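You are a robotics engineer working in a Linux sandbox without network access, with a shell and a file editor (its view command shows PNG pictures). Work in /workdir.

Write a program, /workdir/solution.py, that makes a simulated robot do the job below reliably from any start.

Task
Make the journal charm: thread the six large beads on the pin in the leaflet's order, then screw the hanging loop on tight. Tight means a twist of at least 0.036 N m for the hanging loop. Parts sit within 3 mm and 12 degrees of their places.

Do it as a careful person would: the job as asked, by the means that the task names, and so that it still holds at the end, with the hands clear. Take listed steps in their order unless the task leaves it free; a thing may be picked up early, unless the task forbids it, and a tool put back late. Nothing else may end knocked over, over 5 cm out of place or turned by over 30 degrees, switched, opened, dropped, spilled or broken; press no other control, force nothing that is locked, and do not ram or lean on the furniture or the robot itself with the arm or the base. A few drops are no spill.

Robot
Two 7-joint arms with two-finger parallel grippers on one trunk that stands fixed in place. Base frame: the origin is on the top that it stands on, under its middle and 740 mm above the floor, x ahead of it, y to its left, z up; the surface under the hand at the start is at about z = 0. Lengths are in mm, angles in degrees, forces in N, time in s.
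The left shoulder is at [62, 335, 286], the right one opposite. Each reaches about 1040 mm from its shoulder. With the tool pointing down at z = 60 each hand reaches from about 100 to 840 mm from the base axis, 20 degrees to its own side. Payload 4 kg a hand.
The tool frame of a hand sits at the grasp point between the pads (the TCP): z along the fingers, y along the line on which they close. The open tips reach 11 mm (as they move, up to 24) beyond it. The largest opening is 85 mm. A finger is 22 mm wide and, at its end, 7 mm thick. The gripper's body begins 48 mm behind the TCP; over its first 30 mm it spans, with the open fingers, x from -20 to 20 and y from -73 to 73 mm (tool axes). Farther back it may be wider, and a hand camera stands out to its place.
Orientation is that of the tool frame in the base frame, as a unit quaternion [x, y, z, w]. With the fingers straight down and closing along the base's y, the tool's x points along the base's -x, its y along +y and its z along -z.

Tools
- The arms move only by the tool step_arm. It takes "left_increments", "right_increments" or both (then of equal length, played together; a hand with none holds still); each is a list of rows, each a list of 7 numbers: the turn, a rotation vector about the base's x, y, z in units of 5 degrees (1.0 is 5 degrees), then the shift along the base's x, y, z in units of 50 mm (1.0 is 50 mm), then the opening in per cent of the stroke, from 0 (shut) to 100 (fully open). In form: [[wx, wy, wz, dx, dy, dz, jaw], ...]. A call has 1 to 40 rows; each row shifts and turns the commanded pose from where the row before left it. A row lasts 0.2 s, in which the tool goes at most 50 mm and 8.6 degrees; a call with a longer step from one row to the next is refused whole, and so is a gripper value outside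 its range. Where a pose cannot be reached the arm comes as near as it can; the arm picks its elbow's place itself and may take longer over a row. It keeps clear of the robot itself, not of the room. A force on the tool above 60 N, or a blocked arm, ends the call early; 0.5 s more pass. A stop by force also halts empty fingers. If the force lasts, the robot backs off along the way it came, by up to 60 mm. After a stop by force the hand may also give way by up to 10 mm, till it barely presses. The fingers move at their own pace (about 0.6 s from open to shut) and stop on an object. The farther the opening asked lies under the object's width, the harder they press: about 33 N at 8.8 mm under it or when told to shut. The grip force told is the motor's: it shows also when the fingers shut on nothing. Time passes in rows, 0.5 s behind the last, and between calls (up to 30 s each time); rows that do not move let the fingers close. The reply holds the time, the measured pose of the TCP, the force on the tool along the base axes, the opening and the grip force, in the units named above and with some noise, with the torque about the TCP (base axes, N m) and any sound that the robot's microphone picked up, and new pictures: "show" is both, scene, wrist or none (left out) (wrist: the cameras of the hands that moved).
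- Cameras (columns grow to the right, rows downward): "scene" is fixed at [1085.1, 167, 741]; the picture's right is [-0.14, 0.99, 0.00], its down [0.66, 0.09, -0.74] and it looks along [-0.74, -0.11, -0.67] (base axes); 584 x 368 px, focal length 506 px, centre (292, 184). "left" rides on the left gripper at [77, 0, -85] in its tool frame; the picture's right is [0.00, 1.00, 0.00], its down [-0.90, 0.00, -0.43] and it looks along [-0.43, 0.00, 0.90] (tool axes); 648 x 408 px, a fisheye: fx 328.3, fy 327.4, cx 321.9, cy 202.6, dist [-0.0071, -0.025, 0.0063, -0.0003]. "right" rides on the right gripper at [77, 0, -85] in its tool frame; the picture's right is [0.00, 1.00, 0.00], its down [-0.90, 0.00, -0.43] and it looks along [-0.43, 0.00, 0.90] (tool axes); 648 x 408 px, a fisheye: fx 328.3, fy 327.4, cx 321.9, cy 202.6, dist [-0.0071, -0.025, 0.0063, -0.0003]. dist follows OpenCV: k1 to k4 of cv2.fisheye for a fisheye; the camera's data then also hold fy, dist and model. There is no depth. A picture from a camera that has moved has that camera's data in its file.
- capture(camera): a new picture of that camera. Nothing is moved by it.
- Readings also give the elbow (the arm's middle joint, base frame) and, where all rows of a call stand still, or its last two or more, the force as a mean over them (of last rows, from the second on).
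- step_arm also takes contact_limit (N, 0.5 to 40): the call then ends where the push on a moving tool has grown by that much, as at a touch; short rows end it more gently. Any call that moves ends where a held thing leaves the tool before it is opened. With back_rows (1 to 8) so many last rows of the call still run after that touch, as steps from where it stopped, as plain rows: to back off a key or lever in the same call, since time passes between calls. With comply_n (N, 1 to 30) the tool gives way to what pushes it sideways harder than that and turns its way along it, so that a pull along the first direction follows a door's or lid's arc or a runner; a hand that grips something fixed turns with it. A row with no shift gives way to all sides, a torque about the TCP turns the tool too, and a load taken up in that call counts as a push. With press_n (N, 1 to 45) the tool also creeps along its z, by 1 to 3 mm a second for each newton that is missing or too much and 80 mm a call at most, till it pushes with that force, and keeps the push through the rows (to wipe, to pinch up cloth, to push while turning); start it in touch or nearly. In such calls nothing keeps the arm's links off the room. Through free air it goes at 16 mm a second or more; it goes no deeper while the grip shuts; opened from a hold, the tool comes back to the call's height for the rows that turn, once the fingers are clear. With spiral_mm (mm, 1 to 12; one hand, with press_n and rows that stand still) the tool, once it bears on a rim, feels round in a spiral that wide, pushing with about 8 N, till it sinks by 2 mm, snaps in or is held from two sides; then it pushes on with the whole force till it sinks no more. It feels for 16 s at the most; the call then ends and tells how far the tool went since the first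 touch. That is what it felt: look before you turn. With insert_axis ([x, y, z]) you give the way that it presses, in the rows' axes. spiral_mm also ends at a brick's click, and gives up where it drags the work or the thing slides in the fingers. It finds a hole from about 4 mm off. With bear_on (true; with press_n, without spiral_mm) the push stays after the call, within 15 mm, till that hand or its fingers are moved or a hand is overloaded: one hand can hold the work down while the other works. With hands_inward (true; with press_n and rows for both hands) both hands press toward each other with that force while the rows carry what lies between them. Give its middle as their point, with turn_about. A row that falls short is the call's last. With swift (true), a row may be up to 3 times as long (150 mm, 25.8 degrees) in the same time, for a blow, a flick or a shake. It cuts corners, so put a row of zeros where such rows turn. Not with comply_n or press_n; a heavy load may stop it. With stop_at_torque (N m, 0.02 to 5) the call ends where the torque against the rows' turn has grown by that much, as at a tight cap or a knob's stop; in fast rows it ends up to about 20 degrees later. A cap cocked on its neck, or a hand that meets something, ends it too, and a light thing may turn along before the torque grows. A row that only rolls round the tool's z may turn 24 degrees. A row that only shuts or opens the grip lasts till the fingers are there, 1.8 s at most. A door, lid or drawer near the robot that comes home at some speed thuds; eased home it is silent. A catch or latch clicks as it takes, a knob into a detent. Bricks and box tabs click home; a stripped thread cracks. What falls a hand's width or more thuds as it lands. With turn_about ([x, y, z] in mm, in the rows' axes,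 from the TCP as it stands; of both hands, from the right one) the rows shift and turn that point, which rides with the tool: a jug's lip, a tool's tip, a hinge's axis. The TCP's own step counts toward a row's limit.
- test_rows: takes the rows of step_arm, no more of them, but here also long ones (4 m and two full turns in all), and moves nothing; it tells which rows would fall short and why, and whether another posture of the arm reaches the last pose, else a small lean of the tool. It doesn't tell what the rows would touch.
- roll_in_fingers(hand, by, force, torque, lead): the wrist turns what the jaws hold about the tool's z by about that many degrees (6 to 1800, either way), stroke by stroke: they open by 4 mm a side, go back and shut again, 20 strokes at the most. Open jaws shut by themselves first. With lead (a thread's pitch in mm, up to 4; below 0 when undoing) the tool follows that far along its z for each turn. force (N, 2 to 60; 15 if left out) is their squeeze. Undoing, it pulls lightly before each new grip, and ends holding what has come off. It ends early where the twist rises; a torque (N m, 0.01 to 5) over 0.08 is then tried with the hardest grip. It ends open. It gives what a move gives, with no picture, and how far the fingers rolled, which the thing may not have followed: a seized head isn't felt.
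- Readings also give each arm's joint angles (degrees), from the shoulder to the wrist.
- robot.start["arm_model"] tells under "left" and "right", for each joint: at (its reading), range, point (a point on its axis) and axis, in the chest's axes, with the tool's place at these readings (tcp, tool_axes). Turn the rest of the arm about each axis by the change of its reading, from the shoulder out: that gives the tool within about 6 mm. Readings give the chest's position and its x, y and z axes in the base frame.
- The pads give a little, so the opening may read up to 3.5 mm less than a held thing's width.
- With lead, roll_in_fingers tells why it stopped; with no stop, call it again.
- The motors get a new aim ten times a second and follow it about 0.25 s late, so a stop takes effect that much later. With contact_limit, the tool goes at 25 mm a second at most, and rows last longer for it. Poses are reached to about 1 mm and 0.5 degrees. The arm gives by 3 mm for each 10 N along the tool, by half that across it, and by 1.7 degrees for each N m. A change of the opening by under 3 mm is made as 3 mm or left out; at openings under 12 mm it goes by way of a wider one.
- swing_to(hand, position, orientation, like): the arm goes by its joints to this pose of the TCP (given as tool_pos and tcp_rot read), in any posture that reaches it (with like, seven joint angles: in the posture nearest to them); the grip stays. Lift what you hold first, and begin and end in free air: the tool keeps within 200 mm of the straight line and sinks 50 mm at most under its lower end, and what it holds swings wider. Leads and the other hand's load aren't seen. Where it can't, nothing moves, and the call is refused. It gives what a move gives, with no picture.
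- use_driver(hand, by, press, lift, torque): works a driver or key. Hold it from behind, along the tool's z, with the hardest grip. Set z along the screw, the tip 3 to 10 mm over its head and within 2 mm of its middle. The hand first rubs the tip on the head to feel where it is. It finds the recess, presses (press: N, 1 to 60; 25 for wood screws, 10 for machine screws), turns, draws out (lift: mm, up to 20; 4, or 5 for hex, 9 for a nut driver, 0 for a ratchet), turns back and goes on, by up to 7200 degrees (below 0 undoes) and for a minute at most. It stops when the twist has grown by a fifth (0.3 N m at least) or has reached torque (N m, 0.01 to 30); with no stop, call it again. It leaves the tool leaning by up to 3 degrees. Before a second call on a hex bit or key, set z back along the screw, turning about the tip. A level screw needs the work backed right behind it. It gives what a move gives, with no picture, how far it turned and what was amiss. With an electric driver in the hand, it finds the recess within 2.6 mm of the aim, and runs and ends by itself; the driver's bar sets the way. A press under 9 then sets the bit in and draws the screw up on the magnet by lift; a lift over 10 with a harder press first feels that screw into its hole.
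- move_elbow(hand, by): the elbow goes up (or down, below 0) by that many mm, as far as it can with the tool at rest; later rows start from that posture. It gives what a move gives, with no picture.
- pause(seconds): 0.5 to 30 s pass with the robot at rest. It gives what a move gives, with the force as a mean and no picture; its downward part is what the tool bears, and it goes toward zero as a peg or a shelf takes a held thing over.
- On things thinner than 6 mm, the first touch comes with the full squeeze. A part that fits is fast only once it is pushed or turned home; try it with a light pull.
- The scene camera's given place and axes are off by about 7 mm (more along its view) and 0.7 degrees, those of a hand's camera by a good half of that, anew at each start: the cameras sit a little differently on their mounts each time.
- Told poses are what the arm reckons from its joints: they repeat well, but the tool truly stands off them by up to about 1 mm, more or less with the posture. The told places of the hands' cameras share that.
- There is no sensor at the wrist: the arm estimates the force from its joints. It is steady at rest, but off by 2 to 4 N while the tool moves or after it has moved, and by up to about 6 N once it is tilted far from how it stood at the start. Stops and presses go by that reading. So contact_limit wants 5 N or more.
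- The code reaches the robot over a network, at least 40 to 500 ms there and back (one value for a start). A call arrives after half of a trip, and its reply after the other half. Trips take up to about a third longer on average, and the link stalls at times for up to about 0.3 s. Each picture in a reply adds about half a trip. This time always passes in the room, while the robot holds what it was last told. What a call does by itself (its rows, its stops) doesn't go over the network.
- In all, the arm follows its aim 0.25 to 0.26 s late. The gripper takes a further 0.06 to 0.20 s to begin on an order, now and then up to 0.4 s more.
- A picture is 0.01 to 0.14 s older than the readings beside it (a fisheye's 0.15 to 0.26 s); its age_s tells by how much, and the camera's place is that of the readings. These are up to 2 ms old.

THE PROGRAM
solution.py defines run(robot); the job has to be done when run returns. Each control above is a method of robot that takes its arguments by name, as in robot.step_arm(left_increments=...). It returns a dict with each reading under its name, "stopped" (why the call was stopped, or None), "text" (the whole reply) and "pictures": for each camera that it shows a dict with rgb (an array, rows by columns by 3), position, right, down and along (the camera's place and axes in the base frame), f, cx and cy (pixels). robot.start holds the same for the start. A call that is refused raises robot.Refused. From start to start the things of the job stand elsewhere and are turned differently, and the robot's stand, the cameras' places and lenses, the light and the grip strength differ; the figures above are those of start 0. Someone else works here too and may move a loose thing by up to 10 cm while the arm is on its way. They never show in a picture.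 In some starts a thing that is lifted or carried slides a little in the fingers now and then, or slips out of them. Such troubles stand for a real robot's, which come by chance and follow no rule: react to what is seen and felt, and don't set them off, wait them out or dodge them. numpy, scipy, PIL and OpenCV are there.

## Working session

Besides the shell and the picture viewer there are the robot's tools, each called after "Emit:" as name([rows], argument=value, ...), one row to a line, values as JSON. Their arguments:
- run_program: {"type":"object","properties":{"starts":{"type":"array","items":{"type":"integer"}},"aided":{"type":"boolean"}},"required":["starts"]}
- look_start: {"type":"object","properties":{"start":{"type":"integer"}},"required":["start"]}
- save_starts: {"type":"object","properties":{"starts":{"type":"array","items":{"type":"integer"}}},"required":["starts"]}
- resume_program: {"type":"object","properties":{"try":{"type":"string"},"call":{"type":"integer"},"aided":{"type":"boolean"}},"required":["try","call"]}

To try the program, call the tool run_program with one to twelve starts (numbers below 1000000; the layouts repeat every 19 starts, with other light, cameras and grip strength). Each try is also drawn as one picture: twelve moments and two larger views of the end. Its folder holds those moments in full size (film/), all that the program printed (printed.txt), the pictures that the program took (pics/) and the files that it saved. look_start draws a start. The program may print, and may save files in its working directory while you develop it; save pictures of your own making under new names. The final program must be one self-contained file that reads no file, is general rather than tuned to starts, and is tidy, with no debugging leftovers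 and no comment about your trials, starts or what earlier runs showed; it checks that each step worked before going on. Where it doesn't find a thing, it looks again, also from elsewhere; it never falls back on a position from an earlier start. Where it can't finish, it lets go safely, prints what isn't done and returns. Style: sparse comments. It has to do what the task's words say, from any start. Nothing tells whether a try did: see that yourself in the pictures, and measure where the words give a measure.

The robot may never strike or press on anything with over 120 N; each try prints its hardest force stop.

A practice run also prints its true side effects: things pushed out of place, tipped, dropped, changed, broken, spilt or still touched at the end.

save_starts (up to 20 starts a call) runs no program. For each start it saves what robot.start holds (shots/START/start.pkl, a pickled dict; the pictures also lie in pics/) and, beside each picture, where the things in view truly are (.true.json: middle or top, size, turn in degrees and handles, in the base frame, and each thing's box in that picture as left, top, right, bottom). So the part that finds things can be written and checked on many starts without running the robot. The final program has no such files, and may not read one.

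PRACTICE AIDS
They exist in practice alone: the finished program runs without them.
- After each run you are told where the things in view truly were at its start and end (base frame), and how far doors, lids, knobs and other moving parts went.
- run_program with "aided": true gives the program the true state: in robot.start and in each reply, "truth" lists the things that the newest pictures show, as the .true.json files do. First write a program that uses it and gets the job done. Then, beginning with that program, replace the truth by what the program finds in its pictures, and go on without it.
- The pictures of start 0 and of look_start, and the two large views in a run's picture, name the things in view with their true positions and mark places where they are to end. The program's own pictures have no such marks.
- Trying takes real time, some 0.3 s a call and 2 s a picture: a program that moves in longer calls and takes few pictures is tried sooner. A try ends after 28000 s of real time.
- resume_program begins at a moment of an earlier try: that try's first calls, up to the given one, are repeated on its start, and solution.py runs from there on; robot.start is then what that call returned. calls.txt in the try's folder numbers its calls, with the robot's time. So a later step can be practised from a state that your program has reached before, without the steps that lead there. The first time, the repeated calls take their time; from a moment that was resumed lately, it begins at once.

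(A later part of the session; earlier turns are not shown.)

Emit:
run_program(starts=[57], aided=true)

```text
start 57: the program ran to its end; ended at 471 s after 228 calls; force stops 0; side effects: none; picture: runs/018_start57/film.png
truly, at the start (base frame, mm): large black bead middle [470.0, 165.0, 5.0], turned 42.0 degrees; large teal bead middle [593.0, 248.0, 7.0], turned -166.0 degrees; large cream bead middle [428.0, -99.0, 8.0], turned 104.0 degrees; large red bead middle [559.0, -6.0, 8.0], turned -151.0 degrees; large blue bead middle [383.0, 174.0, 12.0], turned 34.0 degrees; large yellow bead middle [473.0, -46.0, 6.0], turned -123.0 degrees; hanging loop middle [539.0, -65.0, 6.0], turned 53.0 degrees; leaflet middle [458.0, -335.0, 133.0], turned -180.0 degrees; charm pin middle [500.0, 45.0, 67.0], turned 180.0 degrees; small teal bead middle [396.0, 99.0, 11.0], turned -146.0 degrees; cork coaster middle [353.0, 101.0, 3.0], turned -146.0 degrees; small red bead middle [625.0, 75.0, 11.0], turned 180.0 degrees; cork coaster middle [665.0, 45.0, 3.0], turned 180.0 degrees
truly, at the end (base frame, mm): large black bead middle [470.0, 165.0, 5.0], turned 42.0 degrees; large teal bead middle [593.0, 248.0, 7.0], turned -166.0 degrees; large cream bead middle [428.0, -99.0, 8.0], turned 104.0 degrees; large red bead middle [559.0, -6.0, 8.0], turned -151.0 degrees; large blue bead middle [383.0, 174.0, 12.0], turned 34.0 degrees; large yellow bead middle [473.0, -46.0, 6.0], turned -123.0 degrees; hanging loop middle [549.0, -78.0, 11.0], turned 24.0 degrees
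PLACED -60 8 0 (array([694.76, -26.25,  12.  ]), array([-0.87, -0.5 ,  0.  ])) edge -8.0
FETCHED held [ 7.14 -0.   20.55] axis [ 0.97 -0.   -0.26] TRUE [ 6.94 -0.28 21.12] [ 0.97  0.   -0.26] w 11.6 f 25
PLACED -50 7 20 (array([700.75, -14.24,  12.  ]), array([-0.5 , -0.87,  0.  ])) edge -15.9
FETCHED held [ 7.61  0.   20.12] axis [ 0.97  0.   -0.26] TRUE [ 8.3  -0.16 19.31] [ 0.97 -0.04 -0.26] w 12.0 f 26
PLACED 80 10 0 (array([641.58, 110.96,  12.  ]), array([ 0.98, -0.17,  0.  ])) edge -17.8
FETCHED held [ 0.16  0.   19.4 ] axis [1. 0. 0.] TRUE [-0.39  0.53 18.91] [ 1.   -0.01  0.01] w 11.6 f 26
PLACED -60 2 10 (array([696.21, -23.46,  12.  ]), array([-0.77, -0.64,  0.  ])) edge -9.9
FETCHED held [ 7.7 -0.  20.5] axis [ 0.97 -0.   -0.26] TRUE [ 7.59 -0.03 20.22] [ 0.97  0.01 -0.26] w 12.0 f 26
PLACED 70 6 60 (array([691.8 , 137.66,   5.71]), array([-0.87, -0.48,  0.05])) edge 9.3
FETCHED held [ 0.  -0.  19.8] axis [1. 0. 0.] TRUE [ 0.29  0.08 19.1 ] [ 1. -0.  0.] w 12.0 f 20
PLACED 70 0 90 (array([697. , 139. ,   5.5]), array([0., 0., 1.])) edge 12.2
FETCHED held [ 3.34  0.   21.3 ] axis [ 0.  0. -1.] TRUE [ 2.66 -0.47 20.7 ] [-0.  0. -1.] w 12.0 f 22
robot time 470 cpu 28
```

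```bash
cd /workdir && cat mk.sh && wc -l src/*.py && cat src/a_base.py src/b_room.py
```

```text
#!/bin/bash
cd /workdir
cat src/a_base.py src/b_room.py src/c_cam.py src/d_see.py src/e_arms.py src/f_job.py "$@" > solution.py
python -m py_compile solution.py && wc -l solution.py
  187 src/a_base.py
  279 src/b_room.py
  127 src/c_cam.py
  358 src/d_see.py
   93 src/e_arms.py
  474 src/f_job.py
 1518 total
"""Journal charm: thread six beads on the pin in the leaflet's order, then screw the loop on."""
import copy
import itertools
from dataclasses import dataclass, field, replace
from functools import cached_property, partial

import cv2
import numpy as np
from scipy.optimize import linear_sum_assignment
from scipy.sparse.csgraph import dijkstra
from scipy.spatial.transform import Rotation

HANDS = ('right', 'left')
SIDE = {'right': 1, 'left': -1}
UP = np.array([0., 0., 1.])

UPPER_ARM, FOREARM, WRIST = 420.8, 314.3, 309.5
JOINT_MIN = np.array([-175, -126, -175, 2, -175, -117, -175.])
JOINT_MAX = np.array([175, 126, 175, 145, 175, 117, 175.])
PARK = np.array([0, -20, 0, 80, 0, 110, 90.])
STROKE, PAD_HALF = 85., 11.
LENS_PLACE = np.array([77., 0., -85.])
LENS_AXES = Rotation.from_matrix([[0, -.9025, -.4307], [1, 0, 0], [0, -.4307, .9025]]).as_matrix()

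PIN_TIP, PIN_COLLAR = 125., 41.
STAND_RADIUS, STAND_TOP = 40., 9.
COASTER_RADIUS, COASTER_TOP = 86.5, 6.
SHEET_HALF, SHEET_DEPTH, SHEET_TOP, SHEET_SLOPE = 210., 193., 265., np.radians(62)


@dataclass(frozen=True)
class Kind:
    name: str
    radius: float
    half: float     # half the length along the hole
    end: float      # radius of the end faces
    tint: tuple     # log(R/G), log(G/B) and log brightness, all against the table
    has_small_twin: bool = False


BEADS = [Kind('black bead', 8., 4.5, 6.6, (.02, -.01, -1.1)),
         Kind('teal bead', 8.4, 7., 3.7, (-.95, -.02, -.4), True),
         Kind('cream bead', 9.5, 8., 4.8, (.08, .15, .1)),
         Kind('red bead', 7.5, 7.5, 4.7, (1.1, .07, -.9), True),
         Kind('blue bead', 6.5, 6., 5., (-.22, -.55, -.6)),
         Kind('yellow bead', 7.5, 6., 3.7, (.26, .86, -.3))]
LOOP = Kind('hanging loop', 6., 6., 5.5, (.23, .7, -.5))    # its cap; the ring stands on one end
RING_OFFSET, RING_RADIUS, RING_LENGTH = 11.5, 4.5, 11.
SMALL_BEAD = dict(radius=5., half=4.7, end=2.5)
HOLE_DEPTH = .7     # how far below the end face a hole looks darkest
HOVER, SET_DOWN = 22., 60.    # heights of approach over the pin and over the table


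@dataclass
class Thing:
    kind: Kind
    centre: np.ndarray
    axis: np.ndarray = field(default_factory=UP.copy)
    floor: float = 0.


@dataclass
class Grip:
    cost: float
    hand: str = None
    place: np.ndarray = None
    axes: np.ndarray = None
    flipped: bool = False
    width: float = 0.
    held: np.ndarray = None     # the thing's centre in the tool frame
    axis: np.ndarray = None     # the end that is to be on top, in the tool frame


class Trouble(Exception):
    """A step did not work out; the caller may try it again."""


# ---------------------------------------------------------------- geometry

def norm(v):
    return np.linalg.norm(v, axis=-1)


def unit(v):
    return v / (norm(v)[..., None] + 1e-12)


def vec(*parts):
    return np.stack(np.broadcast_arrays(*parts), -1).astype(float)


def grid(*axes):
    return np.stack(np.meshgrid(*axes, indexing='ij'), -1).reshape(-1, len(axes))


def heading(degrees):
    a = np.radians(degrees)
    return vec(np.cos(a), np.sin(a), 0)


def turn(axis, degrees):
    a = np.radians(degrees)
    j, k = (axis + 1) % 3, (axis + 2) % 3
    R = np.zeros(np.shape(a) + (3, 3))
    R[..., axis, axis] = 1
    R[..., j, j] = R[..., k, k] = np.cos(a)
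    R[..., k, j], R[..., j, k] = np.sin(a), -np.sin(a)
    return R


def apply(R, v):
    return np.einsum('...ij,...j->...i', R, v)


def attitude(yaw, pitch):
    """Fingers down, closing level; a positive pitch raises the camera's side."""
    return turn(2, yaw) @ np.diag([-1., 1., -1.]) @ turn(1, pitch)


def upright_pitch(axis):
    """The tool's pitch that stands an axis, given in the tool frame, upright."""
    return np.degrees(np.arctan2(axis[..., 0], -axis[..., 2]))


def angle_between(a, b):
    return np.degrees(np.arccos(min(1., abs(a @ b))))


def circle(count):
    return heading(np.arange(count) * 360 / count)


def extent(kind, cosines):
    """How far a thing reaches from its centre in directions with these cosines to its axis."""
    h = np.linspace(0, 1, 5)
    r = np.sqrt(kind.radius ** 2 - (kind.radius ** 2 - kind.end ** 2) * h ** 2)
    c = np.linspace(0, 1, 65)[:, None]
    return np.interp(abs(cosines), c[:, 0], (c * h * kind.half + np.sqrt(1 - c ** 2) * r).max(1))


def tip_reach(width):
    return np.interp(width, [0, 13, 21, 34, 47, 60, STROKE], [24.3, 24.3, 24.2, 23.3, 21.5, 19, 11])


def shoulder(hand):
    return np.array([60., -330. * SIDE[hand], 285.8])


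def forward(hand, q):
    """Elbow, wrist, tool place and tool axes at the joint angles q."""
    s = SIDE[hand]
    R = turn(2, s * q[..., 0]) @ turn(1, q[..., 1])
    elbow = shoulder(hand) + UPPER_ARM * R[..., 2]
    R = R @ turn(2, -s * q[..., 2]) @ turn(1, q[..., 3])
    wrist = elbow + FOREARM * R[..., 2]
    R = R @ turn(2, -s * q[..., 4]) @ turn(1, q[..., 5]) @ turn(2, 180 - s * q[..., 6])
    return elbow, wrist, wrist + WRIST * R[..., 2], R


def inverse(hand, p, R, flipped):
    """Elbow-up joint angles; `flipped` picks the wrist that bends the other way."""
    s = SIDE[hand]
    d = p - WRIST * R[..., 2] - shoulder(hand)
    cosine = (norm(d) ** 2 - UPPER_ARM ** 2 - FOREARM ** 2) / (2 * UPPER_ARM * FOREARM)
    bend = np.arccos(np.clip(cosine, -1, 1))
    lean = np.arctan2(norm(d[..., :2]), d[..., 2])
    lean = lean - np.arctan2(FOREARM * np.sin(bend), UPPER_ARM + FOREARM * np.cos(bend))
    q1, q2, q4 = np.degrees([np.arctan2(d[..., 1], d[..., 0]), lean, bend])
    M = np.swapaxes(turn(2, q1) @ turn(1, q2 + q4), -1, -2) @ R @ turn(2, 180)
    sign = np.where(flipped, -1, 1)
    q5 = np.degrees(np.arctan2(sign * M[..., 1, 2], sign * M[..., 0, 2]))
    q6 = np.degrees(np.arccos(np.clip(M[..., 2, 2], -1, 1))) * sign
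    q7 = np.degrees(np.arctan2(sign * M[..., 2, 1], -sign * M[..., 2, 0]))
    return vec(s * q1, q2, 0, q4, -s * q5, q6, -s * q7)


def joint_distance(a, b):
    return norm((a - b) * [1, 1, 1, 1, 1, 1, .3])


def joint_room(q):
    """Degrees left to the nearest limit; a stretched elbow counts as one."""
    room = np.minimum(q - JOINT_MIN, JOINT_MAX - q)
    room[..., 3] = np.minimum(2 * (JOINT_MAX[3] - q[..., 3]), q[..., 3] - 15)
    return room.min(-1)


# ---------------------------------------------------------------- planning

def hand_spheres(width):
    """Rows of x, y, z and radius in the tool frame."""
    tip, half = tip_reach(width), width / 2
    rows = [(0, 0, z, 46) for z in (-115, -155, -200, -250)]
    rows += [(77, 0, -92, 26), (45, 0, -108, 20), (0, 0, -66, 20)]
    for s in (-1, 1):
        rows += [(x, s * (half + y), tip - 1.5, 1.5) for x in (-9.5, 0, 9.5) for y in (1.5, 5.5)]
        rows += [(x, s * (half + 5), tip - 10, 5) for x in (-6.5, 6.5)]
        rows += [(x, s * (half + 8), tip - 24, 8) for x in (-5, 5)]
        rows += [(0, s * (half + 19), tip - 44, 17), (0, s * 50, -58, 23), (0, s * 30, -88, 34),
                 (55, s * 25, -175, 28)]
    return np.array(rows, float)


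def capsule_distance(points, a, b):
    a, b = np.asarray(a, np.float32), np.asarray(b, np.float32)
    d, along = points - a, b - a
    t = np.clip(d @ along / (along @ along), 0, 1)
    return norm(d - t[..., None] * along)


@dataclass
class Leaflet:
    foot: np.ndarray    # middle of the front edge
    facing: float       # degrees

    def face_point(self, across, up):
        front = heading(self.facing)
        slope = np.sin(SHEET_SLOPE) * UP - np.cos(SHEET_SLOPE) * front
        return self.foot + across[..., None] * np.cross(UP, front) + up[..., None] * slope

    def outline(self):
        across = np.linspace(-1, 1, 9) * (SHEET_HALF + 6)
        face = self.face_point(*grid(across, np.linspace(-8, 305, 5)).T)
        return np.vstack([face, face * [1, 1, 0]])

    def distance(self, points):
        front = heading(self.facing)
        d = points - self.foot
        ahead, z = d @ front, d[..., 2]
        return np.maximum.reduce([abs(d @ np.cross(UP, front)) - SHEET_HALF, z - SHEET_TOP,
                                  ahead * np.sin(SHEET_SLOPE) + z * np.cos(SHEET_SLOPE),
                                  ahead, -ahead - SHEET_DEPTH])

    def wall_distance(self, points):
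        back = -heading(90 * round(self.facing / 90))
        limit = max(self.foot @ back + SHEET_DEPTH - 10, 415)
        return limit - points @ back


class Room:
    """What is known to stand on the table, and collision-free motion among it."""

    def __init__(self):
        self.leaflet = None
        self.pin = None
        self.stack = []
        self.capped = False
        self.coasters = []
        self.things = {}
        self.clutter = []
        self.joints = {}
        self.dice = np.random.default_rng(0)

    def stack_top(self):
        return PIN_COLLAR + sum(2 * kind.half for kind in self.stack)

    def floor_at(self, point):
        if any(norm(point[:2] - c) < COASTER_RADIUS for c in self.coasters):
            return COASTER_TOP
        on_stand = self.pin is not None and norm(point[:2] - self.pin) < STAND_RADIUS
        return STAND_TOP if on_stand else 0.

    def posts(self, skip, floor):
        """Upright cylinders as (xy, radius, top)."""
        posts = [(c, COASTER_RADIUS + 1, COASTER_TOP) for c in self.coasters if floor < COASTER_TOP]
        posts += [(c[:2], 8, c[2] + 6) for c in self.clutter]
        for kind, thing in self.things.items():
            if kind is not skip:
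                size = 18 if kind is LOOP else kind.radius + 2
                posts.append((thing.centre[:2], size, thing.centre[2] + size))
        if self.pin is not None:
            posts += [(self.pin, STAND_RADIUS + 1, STAND_TOP), (self.pin, 22, 26),
                      (self.pin, 10, self.stack_top() - 1.5), (self.pin, 2, PIN_TIP)]
            if self.capped and skip is not LOOP:
                posts.append((self.pin, 8, PIN_TIP + 21))
        return posts

    def clearance(self, hand, q, width, skip=None, floor=-1., other_joints=PARK):
        """Least distances at each posture from the small things and from the large ones.

        The fingertips may come down to `floor` if one is given."""
        elbow, wrist, p, R = forward(hand, q)
        spheres = hand_spheres(width)
        t = np.linspace(0, 1, 6)[:, None]
        points = np.concatenate([
            p[:, None] + spheres[:, :3] @ np.swapaxes(R, 1, 2),
            elbow[:, None] + t * (wrist - elbow)[:, None],
            shoulder(hand) + t[2:5] * (elbow - shoulder(hand))[:, None]], 1).astype(np.float32)
        radii = np.r_[spheres[:, 3], np.full(9, 56)]
        z = points[..., 2]

        other = HANDS[hand == HANDS[0]]
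        elbow, wrist, p, R = forward(other, other_joints)
        capsules = [(shoulder(other) * [1, 1, 0], shoulder(other), 58), (shoulder(other), elbow, 62),
                    (elbow, wrist, 62), (wrist, p - 60 * R[:, 2], 95),
                    ((0, 0, 0), (0, 0, 50), 55), ((-80, 0, 95), (60, 0, 95), 38), ((0, 0, 100), (-170, 0, 900), 32)]
        large = [capsule_distance(points, a, b) - r for a, b, r in capsules]
        own = capsule_distance(points, shoulder(hand) * [1, 1, 0], shoulder(hand)) - 58
        large.append(np.where(np.arange(len(radii)) < len(spheres), own, np.inf))
        large.append(np.where(radii > 20, z, np.inf))
        if self.leaflet is None:
            large.append(np.where(points[..., 0] > 150, z - SHEET_TOP, np.inf))
            large += [points[..., 1] + 425, 720 - points[..., 0]]
        else:
            large += [self.leaflet.distance(points), self.leaflet.wall_distance(points)]
        small = [z + (0 if floor < 0 else 50)]
        for xy, radius, top in self.posts(skip, floor):
            out, over = norm(points[..., :2] - np.float32(xy)) - radius, z - top
            small.append(np.hypot(np.maximum(out, 0), np.maximum(over, 0)) + np.minimum(np.maximum(out, over), 0))
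        return np.array([(np.minimum.reduce(gaps) - radii).min(1) for gaps in (small, large)])

    def rate(self, hand, places, axes, width, margin, skip=None, floor=-1.):
        """Best posture and its cost for runs of poses: places (n, steps, 3), axes (n, 3, 3)."""
        q = inverse(hand, places[None], axes[None, :, None], np.array([False, True])[:, None, None])
        room = joint_room(q).min(-1)
        ok = (room > 5) & (abs(np.diff(q, axis=2)).max((2, 3), initial=0) < 50)
        small, large = gaps = np.full((2,) + ok.shape, -np.inf)
        if ok.any():
            gaps[:, ok] = self.clearance(hand, q[ok].reshape(-1, 7), width, skip, floor) \
                .reshape(2, -1, places.shape[1]).min(2)
        first = q[:, :, 0]
        cost = (.4 * np.maximum(25 - room, 0) + 2 * np.maximum(margin + 4 - small, 0) + .25 * np.maximum(45 - large, 0)
                + .2 * np.maximum(20 - abs(q[..., 5]).min(-1), 0) + .02 * abs(first[..., 4])
                + .025 * joint_distance(first, self.joints[hand]))
        cost[(small < margin) | (large < 8)] = np.inf
        best = cost.argmin(0), np.arange(len(places))
        return first[best], cost[best]

    def path(self, hand, goal, width):
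        """Postures to swing through, over or round whatever is in the way."""
        def gaps(q):
            return self.clearance(hand, q, width, other_joints=self.joints[HANDS[hand == HANDS[0]]]).min(0)

        def lifted(q):
            _, _, p, R = forward(hand, q)
            ways = inverse(hand, p + np.array([40, 90, 150, 230, 320])[:, None] * UP, R, q[5] < 0)
            return ways[joint_room(ways) > 2]

        def free(a, b):
            q = np.linspace(a, b, int(abs(b - a).max() / 1.2) + 2)
            near_ends = (gaps(ends) - 1 + .8 * joint_distance(q[:, None], ends)).min(1)
            return (gaps(q) >= np.minimum(margin, near_ends)).all()

        ends = np.array([self.joints[hand], goal])
        high = [(ends[:, 0].mean(), q2, 0, 90 - q2, 0, 90, ends[:, 6].mean()) for q2 in (15, -10)]
        plain = np.vstack([ends, lifted(ends[0]), lifted(goal), high])
        a, b = self.dice.choice(plain, (2, 300))
        more = a + self.dice.random((300, 1)) * (b - a) + self.dice.normal(0, (20, 15, 0, 15, 40, 30, 30), (300, 7))
        for margin, count in ((25, 0), (10, 0), (10, 300)):
            nodes = np.vstack([plain, more[(joint_room(more) > 5) & (gaps(more) > 25)]]) if count else plain
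            lengths, checked = 15 + joint_distance(nodes[:, None], nodes) ** 1.1, set()
            for _ in range(400):
                following = dijkstra(lengths, indices=1, return_predecessors=True)[1]
                if following[0] < 0:
                    break
                legs = [(0, following[0])]
                while legs[-1][1] != 1:
                    legs.append((legs[-1][1], following[legs[-1][1]]))
                blocked = next((leg for leg in legs if leg not in checked and not free(*nodes[list(leg)])), None)
                if blocked is None:
                    return [q for i, j in legs for q in np.linspace(
                        nodes[i], nodes[j], int(abs(nodes[j] - nodes[i])[:6].max() / 50) + 2)[1:]]
                checked.update(legs[:legs.index(blocked)])
                lengths[blocked] = lengths[blocked[::-1]] = np.inf
        raise Trouble('no free way for the %s arm' % hand)

    def viewpoint(self, target, distances, width, hands=HANDS, yaws=range(0, 360, 15), pitches=(0, 13, 25)):
        """A hand and posture from which the target is in the open part of the picture."""
        yaw, pitch, far = grid(yaws, pitches, distances).T
        R = attitude(yaw, pitch)
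        p = target - apply(R, LENS_PLACE + far[:, None] * unit(np.array([-.24, 0, 1])))
        found = []
        for hand in hands:
            q, cost = self.rate(hand, p[:, None], R, width, 18)
            cost += .15 * abs(far - distances[0]) + .05 * abs(pitch - pitches[0])
            if self.leaflet is not None:
                lens = p + R @ LENS_PLACE
                sight = target + np.linspace(0, 1, 12)[:, None, None] * (lens - target)
                cost += 30 * (self.leaflet.distance(sight).min(0) < 0)
            found.append((cost.min(), hand, q[cost.argmin()]))
        cost, hand, q = min(found, key=lambda f: f[0])
        if not np.isfinite(cost):
            raise Trouble('no place to look from')
        return hand, q

    def threading_poses(self, hand, kind, held, pitch, yaws=np.arange(0, 360, 15.)):
        """Postures and costs, by yaw, for a thing at `held` in the tool frame above the pin."""
        R = attitude(yaws, pitch)
        over = np.r_[self.pin, PIN_TIP + kind.half] - R @ held
        depth = 4 if kind is LOOP else 2 * kind.half + 4
        places = over[:, None] + np.array([[0, 0, HOVER], [0, 0, -depth]])
        return self.rate(hand, places, R, 2 * kind.radius + 8, .3, kind)

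    def resting_place(self, thing, grip):
        """A posture above a clear spot of the table, where the gripped thing can be set down and retaken well."""
        spots = grid(np.arange(175, 626, 25), np.arange(-275, 276, 25), [0])
        clear = np.min([norm(spots[:, :2] - xy) - radius for xy, radius, _ in self.posts(None, 0)], 0)
        clear = np.minimum(clear, self.leaflet.distance(spots) / 2)
        bother = .4 * np.maximum(55 - clear, 0) + .04 * norm(spots[:, :2] - self.pin)
        i, yaw = grid(np.argsort(bother)[:24], np.arange(0, 360, 30)).T
        R = attitude(yaw, upright_pitch(UP @ grip.axes))
        p = spots[i] + (grip.place[2] - thing.floor) * UP
        steps = np.array([SET_DOWN, SET_DOWN / 2, 0])[:, None] * UP
        q, cost = self.rate(grip.hand, p[:, None] + steps, R, grip.width, .2, floor=0.)
        cost += bother[i]
        choices = [n for n in cost.reshape(-1, 12).argmin(0) * 12 + np.arange(12) if np.isfinite(cost[n])]
        if not choices:
            raise Trouble('no clear spot on the table')
        retake = [min(self.grips(Thing(thing.kind, p[n] + R[n] @ grip.held, R[n] @ grip.axis)).cost, 99)
                  for n in choices]
        return q[choices[np.argmin(cost[choices] + retake)]]

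    def grips(self, thing, hands=HANDS, thread=True):
        """The best way to take a thing; with `thread`, so that it can then be held with its hole upright."""
        kind, upright = thing.kind, abs(thing.axis[2]) > np.cos(np.radians(4))
        if upright:
            yaws = np.arange(0, 360, 7.5)
        else:
            loose = (0, 20, 90, 160, 180, 200, 270, 340) if kind is LOOP else np.arange(0, 360, 7.5)
            offsets = (0, 180) if thread else loose
            yaws = np.degrees(np.arctan2(thing.axis[1], thing.axis[0])) + np.array(offsets)
        slides = (0, 3, -3, 6, -6) + (() if thread else (8.5, -8.5))
        yaw, pitch, slide, gap, lift = grid(yaws, (0, 15, -15, 30, -30), slides, (7, 3.5), (0, 5.5)).T
        R = attitude(yaw, pitch)
        axis = apply(np.swapaxes(R, 1, 2), thing.axis)
        ring = RING_LENGTH / 2 * axis[:, 1].round() * (kind is LOOP)
        widths = 2 * (kind.radius + gap + abs(ring))
        sin, cos = np.sin(np.radians(pitch)), np.cos(np.radians(pitch))
        rise = thing.centre[2] - thing.floor - (1.2 + lift)
        if kind is LOOP and upright:
            rise -= 1.5
        # The centre lies `deep` behind the finger's end; a leaning finger holds it nearer to its low corner.
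        inset = np.where(pitch == 0, PAD_HALF, np.minimum(rise / (abs(sin) + cos), PAD_HALF))
        x = np.where(pitch == 0, slide, -np.sign(pitch) * (PAD_HALF - inset))
        deep = (rise - inset * abs(sin)) / cos
        held = vec(x, -ring, tip_reach(2 * kind.radius) - deep)
        p = thing.centre - apply(R, held)
        if kind is not LOOP:
            axis[abs(upright_pitch(axis) - 20) > 90] *= -1
        tilt = upright_pitch(axis) * thread
        base = .35 * abs(pitch) + .7 * abs(slide) + 2 * (gap < 5) + 8 * np.maximum(3.2 - deep, 0)
        base += .25 * np.maximum(-tilt, 0) + 4 * (lift > 0) + 8 * abs(axis[:, 1])
        base[(deep < np.where(thread | (pitch != 0), 1.2, -1)) | ((pitch != 0) & (slide != 0))] = np.inf
        best, later = Grip(np.inf), {}
        steps = np.array([0, 12, 35, 70])[:, None] * UP
        for level in np.unique(np.ceil(base[np.isfinite(base)] / 3)):
            if 3 * (level - 1) > best.cost:
                break
            for hand, width in itertools.product(hands, np.unique(widths)):
                chosen = np.flatnonzero((np.ceil(base / 3) == level) & (widths == width))
                if not len(chosen):
                    continue
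                q, cost = self.rate(hand, p[chosen, None] + steps, R[chosen], width, .2, kind, thing.floor)
                cost += base[chosen]
                for n in np.argsort(cost):
                    i = chosen[n]
                    if cost[n] >= best.cost:
                        break
                    key = hand, *held[i], round(tilt[i] / 5)
                    if key not in later:
                        later[key] = self.threading_poses(hand, kind, held[i], tilt[i])[1].min() if thread else 0
                    if cost[n] + later[key] < best.cost:
                        best = Grip(cost[n] + later[key], hand, p[i], R[i], q[n, 5] < 0, width, held[i], axis[i])
        return best
```

```bash
cd /workdir && cat src/f_job.py
```

```text
# ---------------------------------------------------------------- the job

SURVEY = {'right': ((300, -110, 0), (330, -60, 180), (580, -20, 180)),
          'left': ((300, 170, 0), (330, 150, 180), (580, 130, 180))}
SECOND_SURVEY = {'right': ((250, -150, 270), (520, -120, 270), (420, -50, 90)),
                 'left': ((250, 150, 90), (520, 150, 90), (420, 50, 270))}
PROBES = np.array([(0, 0), (1.6, 0), (-1.6, 0), (0, 1.6), (0, -1.6), (3.2, 0), (-3.2, 0)])
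LOOKING_WIDTH = 34.
CAP_GRIP_HEIGHT, CAP_OPENING = 148.5, 24.
TWIST, THREAD_PITCH, LEAST_TURN = .06, .45, 900


class Job:
    def __init__(self, robot):
        self.room = Room()
        self.arms = Arms(robot, self.room)
        self.order = None
        self.hand = HANDS[0]
        self.load = None        # the thing in the fingers, and its grip
        self.doubted = []       # (kind, place) that did not bear a close look
        self.pin_fixes = []
        self.attempts = 0
        self.turned = 0         # degrees that the loop has been screwed
        self.restarted = False

    def loose(self):
        return [kind for kind in BEADS if kind not in self.room.stack] + [LOOP] * (not self.room.capped)

    def retry(self, count, step, *arguments):
        for attempt in range(count):
            try:
                return step(*arguments)
            except Trouble as trouble:
                print('  %s' % trouble)
                if attempt == count - 1:
                    raise
                self.recover()

    def recover(self):
        """Leave the hand empty and above the work."""
        place = self.arms.aim[self.hand][0]
        if place[2] < 70:
            self.arms.rise(self.hand, 80)
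        elif self.room.pin is not None and norm(place[:2] - self.room.pin) < 35:
            self.arms.rise(self.hand, PIN_TIP + 55)
        if self.load and self.holding():
            self.retry_put_down()
        self.load = None

    # ------------------------------------------------------------ looking

    def view(self, target, distances, **choices):
        self.hand, q = self.room.viewpoint(target, distances, LOOKING_WIDTH, **choices)
        if abs(self.arms.opening[self.hand] - LOOKING_WIDTH) > 10:
            self.arms.shift(self.hand, opening=LOOKING_WIDTH)
        self.arms.travel(self.hand, q)
        return self.arms.look(self.hand)

    def sweep(self, stations):
        views = {hand: [] for hand in HANDS}
        for hand in HANDS:
            for x, y, yaw in stations[hand]:
                R = attitude(yaw, 25)
                self.arms.travel(hand, inverse(hand, np.array([x, y, 450]) - R @ LENS_PLACE, R, False))
                views[hand].append(self.arms.look(hand, opening=STROKE))
        return views

    def survey(self):
        room = self.room
        room.leaflet = room.pin = None
        for hand in HANDS:
            self.arms.rise(hand, 400)
        self.arms.park(HANDS[0])
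        by_hand = self.sweep(SURVEY)
        for hand in HANDS:
            calibrate(by_hand[hand])
        views = sum(by_hand.values(), [])
        for again in (True, False):
            room.leaflet = find_leaflet(views, room)
            room.pin = find_stand(views, room)
            if room.leaflet is not None and room.pin is not None:
                room.coasters = find_coasters(views, room, (400, 0), 480)
                return self.notice(views, (400, 0), 440, 2)
            room.leaflet = room.pin = None
            if again:
                views += sum(self.sweep(SECOND_SURVEY).values(), [])
        raise Trouble('the leaflet or the stand was not found')

    def read_leaflet(self):
        leaflet = self.room.leaflet
        for aside, distance in ((0, 430), (20, 400), (-20, 400)):
            view = self.view(leaflet.face_point(*np.array([0., 160.])), (distance, distance + 50),
                             yaws=leaflet.facing + 180 + aside + np.array([0, 10, -10, 20, -20]), pitches=(-25, -15))
            self.order = read_order(view, leaflet)
            if self.order:
                return print('order: ' + ', '.join(kind.name for kind in self.order))
        raise Trouble('the leaflet could not be read')

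    def views_around(self, target, distances, enough):
        views, first = [], self.room.dice.uniform(0, 360)
        for yaw in first + np.array([0, 90, 180, 270]):
            try:
                views.append(self.view(target, distances, yaws=yaw + np.arange(-30, 31, 10), pitches=(-30, -15, 0)))
            except Trouble as trouble:
                print('  %s' % trouble)
            if len(views) == enough:
                break
        if not views:
            raise Trouble('no view from the side')
        return views

    def locate_pin(self):
        place, fit = find_pin(self.views_around(np.r_[self.room.pin, 90], (200, 240), 3), self.room, 6)
        if fit < .6:
            raise Trouble('the pin was not seen on its stand')
        self.room.pin = place

    def notice(self, views, middle, reach, step, wanted=None):
        """Bring the things and the clutter up to date; only the wanted or a lost thing may turn up elsewhere."""
        def near(point, places, distance=14):
            return any(norm(point[:2] - place[:2]) < distance for place in places)

        room = self.room
        found = Chart(views, room, middle, reach, step, 9).parts(self.loose())
        last = room.things.pop(wanted, None)
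        for kind, candidates in found.items():
            if kind in room.things:
                continue
            taken = [thing.centre for thing in room.things.values()] + [p for k, p in self.doubted if k is kind]
            fitting = [(score + .2 * (kind is wanted and last is not None and near(point, [last.centre])), point)
                       for score, point in candidates
                       if not near(point, taken) and score > (.5 if near(point, room.clutter) else .33)]
            if fitting:
                point = max(fitting, key=lambda f: f[0])[1]
                floor = room.floor_at(point)
                room.things[kind] = Thing(kind, np.r_[point[:2], floor + kind.half], floor=floor)
        known = [thing.centre for thing in room.things.values()]
        room.clutter = [point for point in room.clutter if not near(point, known, 10)]
        for kind, candidates in found.items():
            for score, point in candidates:
                if score > (.2 if kind.has_small_twin else .5) and not near(point, known + room.clutter):
                    room.clutter.append(np.r_[point[:2], room.floor_at(point) + 6])

    def look_for(self, kind, target, distances):
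        view = self.view(target, distances)
        self.notice([view], target, distances[0] * .7, distances[0] / 190, kind)
        return view

    def find(self, kind):
        """A near view of the thing, wherever it now is."""
        room = self.room
        start = room.things[kind].centre if kind in room.things else self.arms.aim[self.hand][0] * [1, 1, 0]
        stations = grid((100, 330, 560, 790), (-320, -100, 120, 340), [0]) + room.dice.uniform(-70, 70, 3) * [1, 1, 0]
        stations = stations[(room.leaflet.distance(stations) > 20) & (room.leaflet.wall_distance(stations) > 40)]
        for station in [None, start, *stations[np.argsort(norm(stations - start))]]:
            if station is not None:
                try:
                    self.look_for(kind, station, (380, 430, 330))
                except Trouble as trouble:
                    print('  %s' % trouble)
            for _ in range(3):
                if kind not in room.things:
                    break
                target = room.things[kind].centre
                view = self.look_for(kind, target, (220, 260, 300))
                if kind in room.things and norm(room.things[kind].centre - target) < 25:
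                    return view
        self.doubted = []
        raise Trouble('the %s was not found' % kind.name)

    def inspect(self, kind, closely):
        """Find the thing and measure how it lies."""
        room = self.room
        views = [self.find(kind)]
        thing = room.things[kind]
        ground = np.r_[thing.centre[:2], thing.floor]
        axis, plainness = find_axis(views, kind, ground)
        if closely or plainness < .5 or (kind is not LOOP and axis[2] < 1):
            views += self.views_around(thing.centre, (170, 200), 4)
            axis, plainness = find_axis(views, kind, ground)
        centre, filled, fit = find_centre(views, kind, resting(kind, ground, axis), axis)
        if filled < .28 or is_small(views, kind, ground, fit):
            self.doubted.append((kind, ground))
            for other in [k for k in room.things if k is kind or norm(np.subtract(k.tint, kind.tint)) < .4]:
                room.clutter.append(room.things.pop(other).centre)
            raise Trouble('that was not the %s' % kind.name)
        room.things[kind] = Thing(kind, centre, axis, thing.floor)
        return room.things[kind]

    # ------------------------------------------------------------ handling

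    def holding(self):
        return self.arms.width(self.hand) > self.arms.opening[self.hand] + .7 \
            and self.arms.state[self.hand + '_grip_force'] > 4

    def check_hold(self):
        if not self.holding():
            raise Trouble('the %s is not in the fingers' % self.load[0].kind.name)

    def measure_from_above(self, thing, grip):
        """The thing as the gripping hand sees it; next to a coaster's edge a second view tells what it lies on."""
        arms, room, kind = self.arms, self.room, thing.kind
        views, above = [arms.look(grip.hand, opening=grip.width)], arms.aim[grip.hand][0]
        floors = {room.floor_at(thing.centre + offset) for offset in 5 * circle(8)} | {thing.floor}
        if len(floors) > 1:
            aside = [to for to in above + 55 * circle(8) if arms.can_reach(grip.hand, to)]
            if aside:
                views.append(arms.look(grip.hand, min(aside, key=lambda to: to @ grip.axes[:, 0])))
                arms.shift(grip.hand, above)
        fits = {floor: find_centre(views, kind, thing.centre + (floor - thing.floor) * UP, thing.axis)
                for floor in floors}
        floor = max(fits, key=lambda f: fits[f][2] + .1 * (f == thing.floor))
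        centre, filled, _ = fits[floor]
        if filled < .15:
            raise Trouble('the %s has moved' % kind.name)
        return Thing(kind, centre, thing.axis, floor)

    def pick(self, thing, grip, thread):
        arms, room, kind = self.arms, self.room, thing.kind
        hand = self.hand = grip.hand
        if arms.opening[hand] != grip.width:
            arms.shift(hand, opening=grip.width)
        for last in (False, True):
            arms.travel(hand, inverse(hand, grip.place + 45 * UP, grip.axes, grip.flipped))
            before, thing = thing, self.measure_from_above(thing, grip)
            room.things[kind] = thing
            grip.place = grip.place + thing.centre - before.centre
            if thing.floor == before.floor and norm(thing.centre - before.centre) < 2.5:
                break
            grip = room.grips(thing, (hand,), thread)
            if last or grip.hand is None:
                raise Trouble('the %s is not where it was' % kind.name)
        arms.shift(hand, grip.place + 14 * UP)
        if arms.shift(hand, grip.place, step=3, contact_limit=8) and arms.aim[hand][0][2] > grip.place[2] + 2:
            raise Trouble('the fingers met something beside the %s' % kind.name)
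        view = arms.look(hand)
        centre, filled, fit = find_centre([view], kind, thing.centre, thing.axis)
        if filled < .1 and fit < 1:
            raise Trouble('the %s has moved' % kind.name)
        if filled < .3 or norm(centre - thing.centre) > 2.5:
            centre = thing.centre
        grip.held = view.to_tool((centre + thing.centre) / 2) * [1, 0, 1]
        arms.shift(hand, opening=2 * min(extent(kind, grip.axis[1]), kind.radius) - 5, rest=2)
        self.load = thing, grip
        if not self.holding():
            arms.shift(hand, opening=grip.width)
            self.load = None
            raise Trouble('the %s was missed' % kind.name)
        del room.things[kind]
        arms.shift(hand, grip.place + 70 * UP, step=12)
        self.check_hold()

    def put_down(self):
        arms, room, hand = self.arms, self.room, self.hand
        thing, grip = self.load
        arms.travel(hand, room.resting_place(thing, grip))
        above, R = arms.aim[hand]
        arms.shift(hand, above - (SET_DOWN - 15) * UP)
        arms.shift(hand, above - (SET_DOWN - .3) * UP, step=2, contact_limit=7)
        centre = arms.pose(hand)[0] + R @ grip.held
        arms.shift(hand, opening=grip.width, rest=2)
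        self.load = None
        room.things[thing.kind] = Thing(thing.kind, centre)
        arms.shift(hand, above)

    def retry_put_down(self):
        for _ in range(3):
            try:
                return self.put_down()
            except Trouble as trouble:
                print('  %s' % trouble)
                if not self.load or not self.holding():
                    return
        raise Trouble('the %s could not be set down' % self.load[0].kind.name)

    def go_over_pin(self):
        thing, grip = self.load
        postures, costs = self.room.threading_poses(self.hand, thing.kind, grip.held, upright_pitch(grip.axis))
        for i in np.argsort(costs)[:min(4, np.isfinite(costs).sum())]:
            try:
                return self.arms.travel(self.hand, postures[i])
            except Trouble as trouble:
                print('  %s' % trouble)
                self.check_hold()
        raise Trouble('no way to hold the %s over the pin' % thing.kind.name)

    def side_steps(self):
        """Places to the left and right from which the pin shows past the fingers."""
        above, R = self.arms.aim[self.hand]
        back = -55 * max(R[2, 0], 0) * R[:, 2] * [1, 1, 0]
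        for sign in (1, -1):
            choices = [above + back + sign * aside * R[:, 1] for aside in (40, 28)]
            yield next((to for to in choices if self.arms.can_reach(self.hand, to)), None)

    def take_aim(self):
        """The pin's place as this posture sees it; the grip is corrected for any slide."""
        arms, room, hand = self.arms, self.room, self.hand
        thing, grip = self.load
        above = arms.aim[hand][0]
        views = [arms.look(hand, to) for to in list(self.side_steps()) if to is not None]
        views.append(arms.look(hand, above))
        self.check_hold()
        pin, fit = find_pin(views, room, 1.2)
        if fit < .6 or norm(pin - room.pin) > 4:
            pin = room.pin
        elif abs(upright_pitch(grip.axis)) < 35:
            self.pin_fixes.append(pin)
            room.pin = np.mean(self.pin_fixes, 0)
        grip.held, grip.axis = find_in_hand(views, thing.kind, grip.held, grip.axis)
        return pin

    def insert(self, pin):
        """Feel for the hole; on success the pin is in it, and the place of first entry is returned."""
        arms, hand = self.arms, self.hand
        thing, grip = self.load
        kind, R = thing.kind, arms.aim[hand][1]
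        entry = np.r_[pin, PIN_TIP] - R @ (grip.held - kind.half * grip.axis)
        depth, enough = (4.5, 2.) if kind is LOOP else (2 * kind.half + 4, 5.)
        for place in entry + PROBES @ [np.cross(UP, R[:, 1]), R[:, 1]]:
            arms.shift(hand, place + 5 * UP, step=4, contact_limit=8)
            arms.shift(hand, place - depth * UP, step=1, contact_limit=6)
            self.check_hold()
            if place[2] - arms.pose(hand)[0][2] > enough:
                return place
            arms.shift(hand, place + 5 * UP)
        arms.shift(hand, entry + HOVER * UP)

    def release_on_pin(self, entry):
        """Guide a bead down as far as the hand has room, and let go."""
        arms, room, hand = self.arms, self.room, self.hand
        kind, (place, R) = self.load[0].kind, arms.aim[hand]
        width = 2 * kind.radius + 8
        depths = np.arange(entry[2] - place[2] + 2, PIN_TIP - room.stack_top() - 3, 2.)
        if kind is not LOOP and len(depths) and depths[0] > 2 * kind.half + 5:
            q = inverse(hand, entry - depths[:, None] * UP, R, room.joints[hand][5] < 0)
            small, large = room.clearance(hand, q, width, kind)
            depths = depths[np.cumprod((small > 2) & (large > 8) & (joint_room(q) > 3)) > 0]
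            if len(depths):
                arms.shift(hand, entry - depths[-1] * UP, step=4, contact_limit=8)
        arms.shift(hand, opening=width, rest=2)
        self.load = None
        arms.shift(hand, entry + (HOVER + 20 * (kind is LOOP)) * UP)

    def on_pin(self, kind):
        """Whether the thing sits on top of the stack; if the hand can't tell from where it is, it looks again."""
        room = self.room
        centre = np.r_[room.pin, room.stack_top() + kind.half + 3 * (kind is LOOP)]
        room.capped = kind is LOOP
        seen = shows(self.arms.look(self.hand), kind, centre) \
            or any(shows(view, kind, centre) for view in self.views_around(centre, (190, 230), 2))
        room.capped &= seen
        return seen

    def fetch(self, kind):
        """Take the thing; if it lies awkwardly, move it to a clear spot first."""
        room = self.room
        thing = self.inspect(kind, self.attempts > 2)
        grip = room.grips(thing)
        if grip.cost > 30 and (self.attempts < 5 or grip.hand is None):
            handier = room.grips(thing, thread=False)
            if handier.cost + 15 < grip.cost:
                self.pick(thing, handier, False)
                self.retry_put_down()
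                thing = self.inspect(kind, False)
                grip = room.grips(thing)
        if grip.hand is None:
            raise Trouble('no way to take the %s' % kind.name)
        self.pick(thing, grip, True)

    def thread(self):
        thing, grip = self.load
        for _ in range(3):
            self.go_over_pin()
            pin = self.take_aim()
            if abs(grip.axis[1]) > .35:
                raise Trouble('the %s sits askew in the fingers' % thing.kind.name)
            if angle_between(self.arms.aim[self.hand][1] @ grip.axis, UP) < 22:
                entry = self.insert(pin)
                if entry is not None:
                    return self.release_on_pin(entry)
        raise Trouble('the hole of the %s was not found' % thing.kind.name)

    def mount(self, kind):
        room = self.room
        self.attempts += 1
        if kind in room.things or not self.on_pin(kind):
            self.fetch(kind)
            self.thread()
            if not self.on_pin(kind):
                raise Trouble('the %s is not on the pin' % kind.name)
        if kind is not LOOP:
            room.stack.append(kind)
        print('%s is on the pin' % kind.name)

    def thread_on(self, kind):
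        self.attempts = 0
        self.retry(10, self.mount, kind)

    def roll(self, degrees, force):
        """Turn the loop; returns whether its twist rose to the torque asked for, and how far the fingers rolled."""
        arms, hand = self.arms, self.hand
        reply = arms.call('roll_in_fingers', hand=hand, by=degrees, force=force, torque=TWIST,
                          lead=float(np.copysign(THREAD_PITCH, degrees)))
        arms.aim[hand], arms.opening[hand] = arms.pose(hand), min(arms.width(hand), STROKE)
        stopped = reply['stopped'] or ''
        if 'nothing' in stopped:
            self.room.capped = False
            raise Trouble('the fingers missed the loop')
        return 'twist' in stopped, abs(reply['fingers rolled'])

    def reach_loop(self, place):
        arms, yaws = self.arms, np.arange(0, 360, 15.)
        places = np.tile([place + 35 * UP, place], (len(yaws), 1, 1))
        plans = [(cost + .03 * abs(q[6]), hand, q) for hand in HANDS
                 for q, cost in zip(*self.room.rate(hand, places, attitude(yaws, 0), CAP_OPENING, .3, LOOP))]
        cost, hand, q = min(plans, key=lambda plan: plan[0])
        if not np.isfinite(cost):
            raise Trouble('no way to reach the loop from above')
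        self.hand = hand
        arms.travel(hand, q)
        arms.shift(hand, opening=CAP_OPENING)
        if arms.shift(hand, place, step=3, contact_limit=8):
            raise Trouble('the fingers met the loop')

    def tighten(self):
        arms, room = self.arms, self.room
        if not room.capped:
            self.turned = 0
            self.thread_on(LOOP)
        place = np.r_[room.pin, CAP_GRIP_HEIGHT]
        self.reach_loop(place)
        tight = False
        for _ in range(10):
            arms.shift(self.hand, place - min(3, self.turned * THREAD_PITCH / 360) * UP)
            bound, rolled = self.roll(450, 15 if self.turned < 2700 else 30)
            self.turned += rolled
            tight = bound and rolled < 30
            if tight:
                break
        if tight and self.turned < LEAST_TURN and not self.restarted:
            print('  the thread binds early; starting it anew')
            self.roll(-self.turned - 120, 15)
            arms.shift(self.hand, place, step=1, contact_limit=6)
            self.turned, self.restarted, tight = 0, True, False
        arms.shift(self.hand, opening=CAP_OPENING + 2, rest=2)
        arms.shift(self.hand, place + 40 * UP)
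        if not (self.on_pin(LOOP) and tight):
            raise Trouble('the loop is not tight')
        print('hanging loop is tight')

    def work(self):
        self.retry(2, self.survey)
        self.retry(2, self.read_leaflet)
        self.retry(3, self.locate_pin)
        for kind in self.order + [LOOP]:
            self.thread_on(kind)
        self.retry(4, self.tighten)

    def finish(self):
        for step in (self.recover, *[partial(self.arms.park, hand) for hand in HANDS]):
            try:
                step()
            except Trouble as trouble:
                print('  %s' % trouble)


def run(robot):
    job = Job(robot)
    try:
        job.work()
    except Trouble as trouble:
        left = ['thread the ' + kind.name for kind in job.order or BEADS if kind not in job.room.stack]
        print('stopped: %s. Not done: %s' % (trouble, ', '.join(left + ['screw the hanging loop on tight'])))
    job.finish()
```

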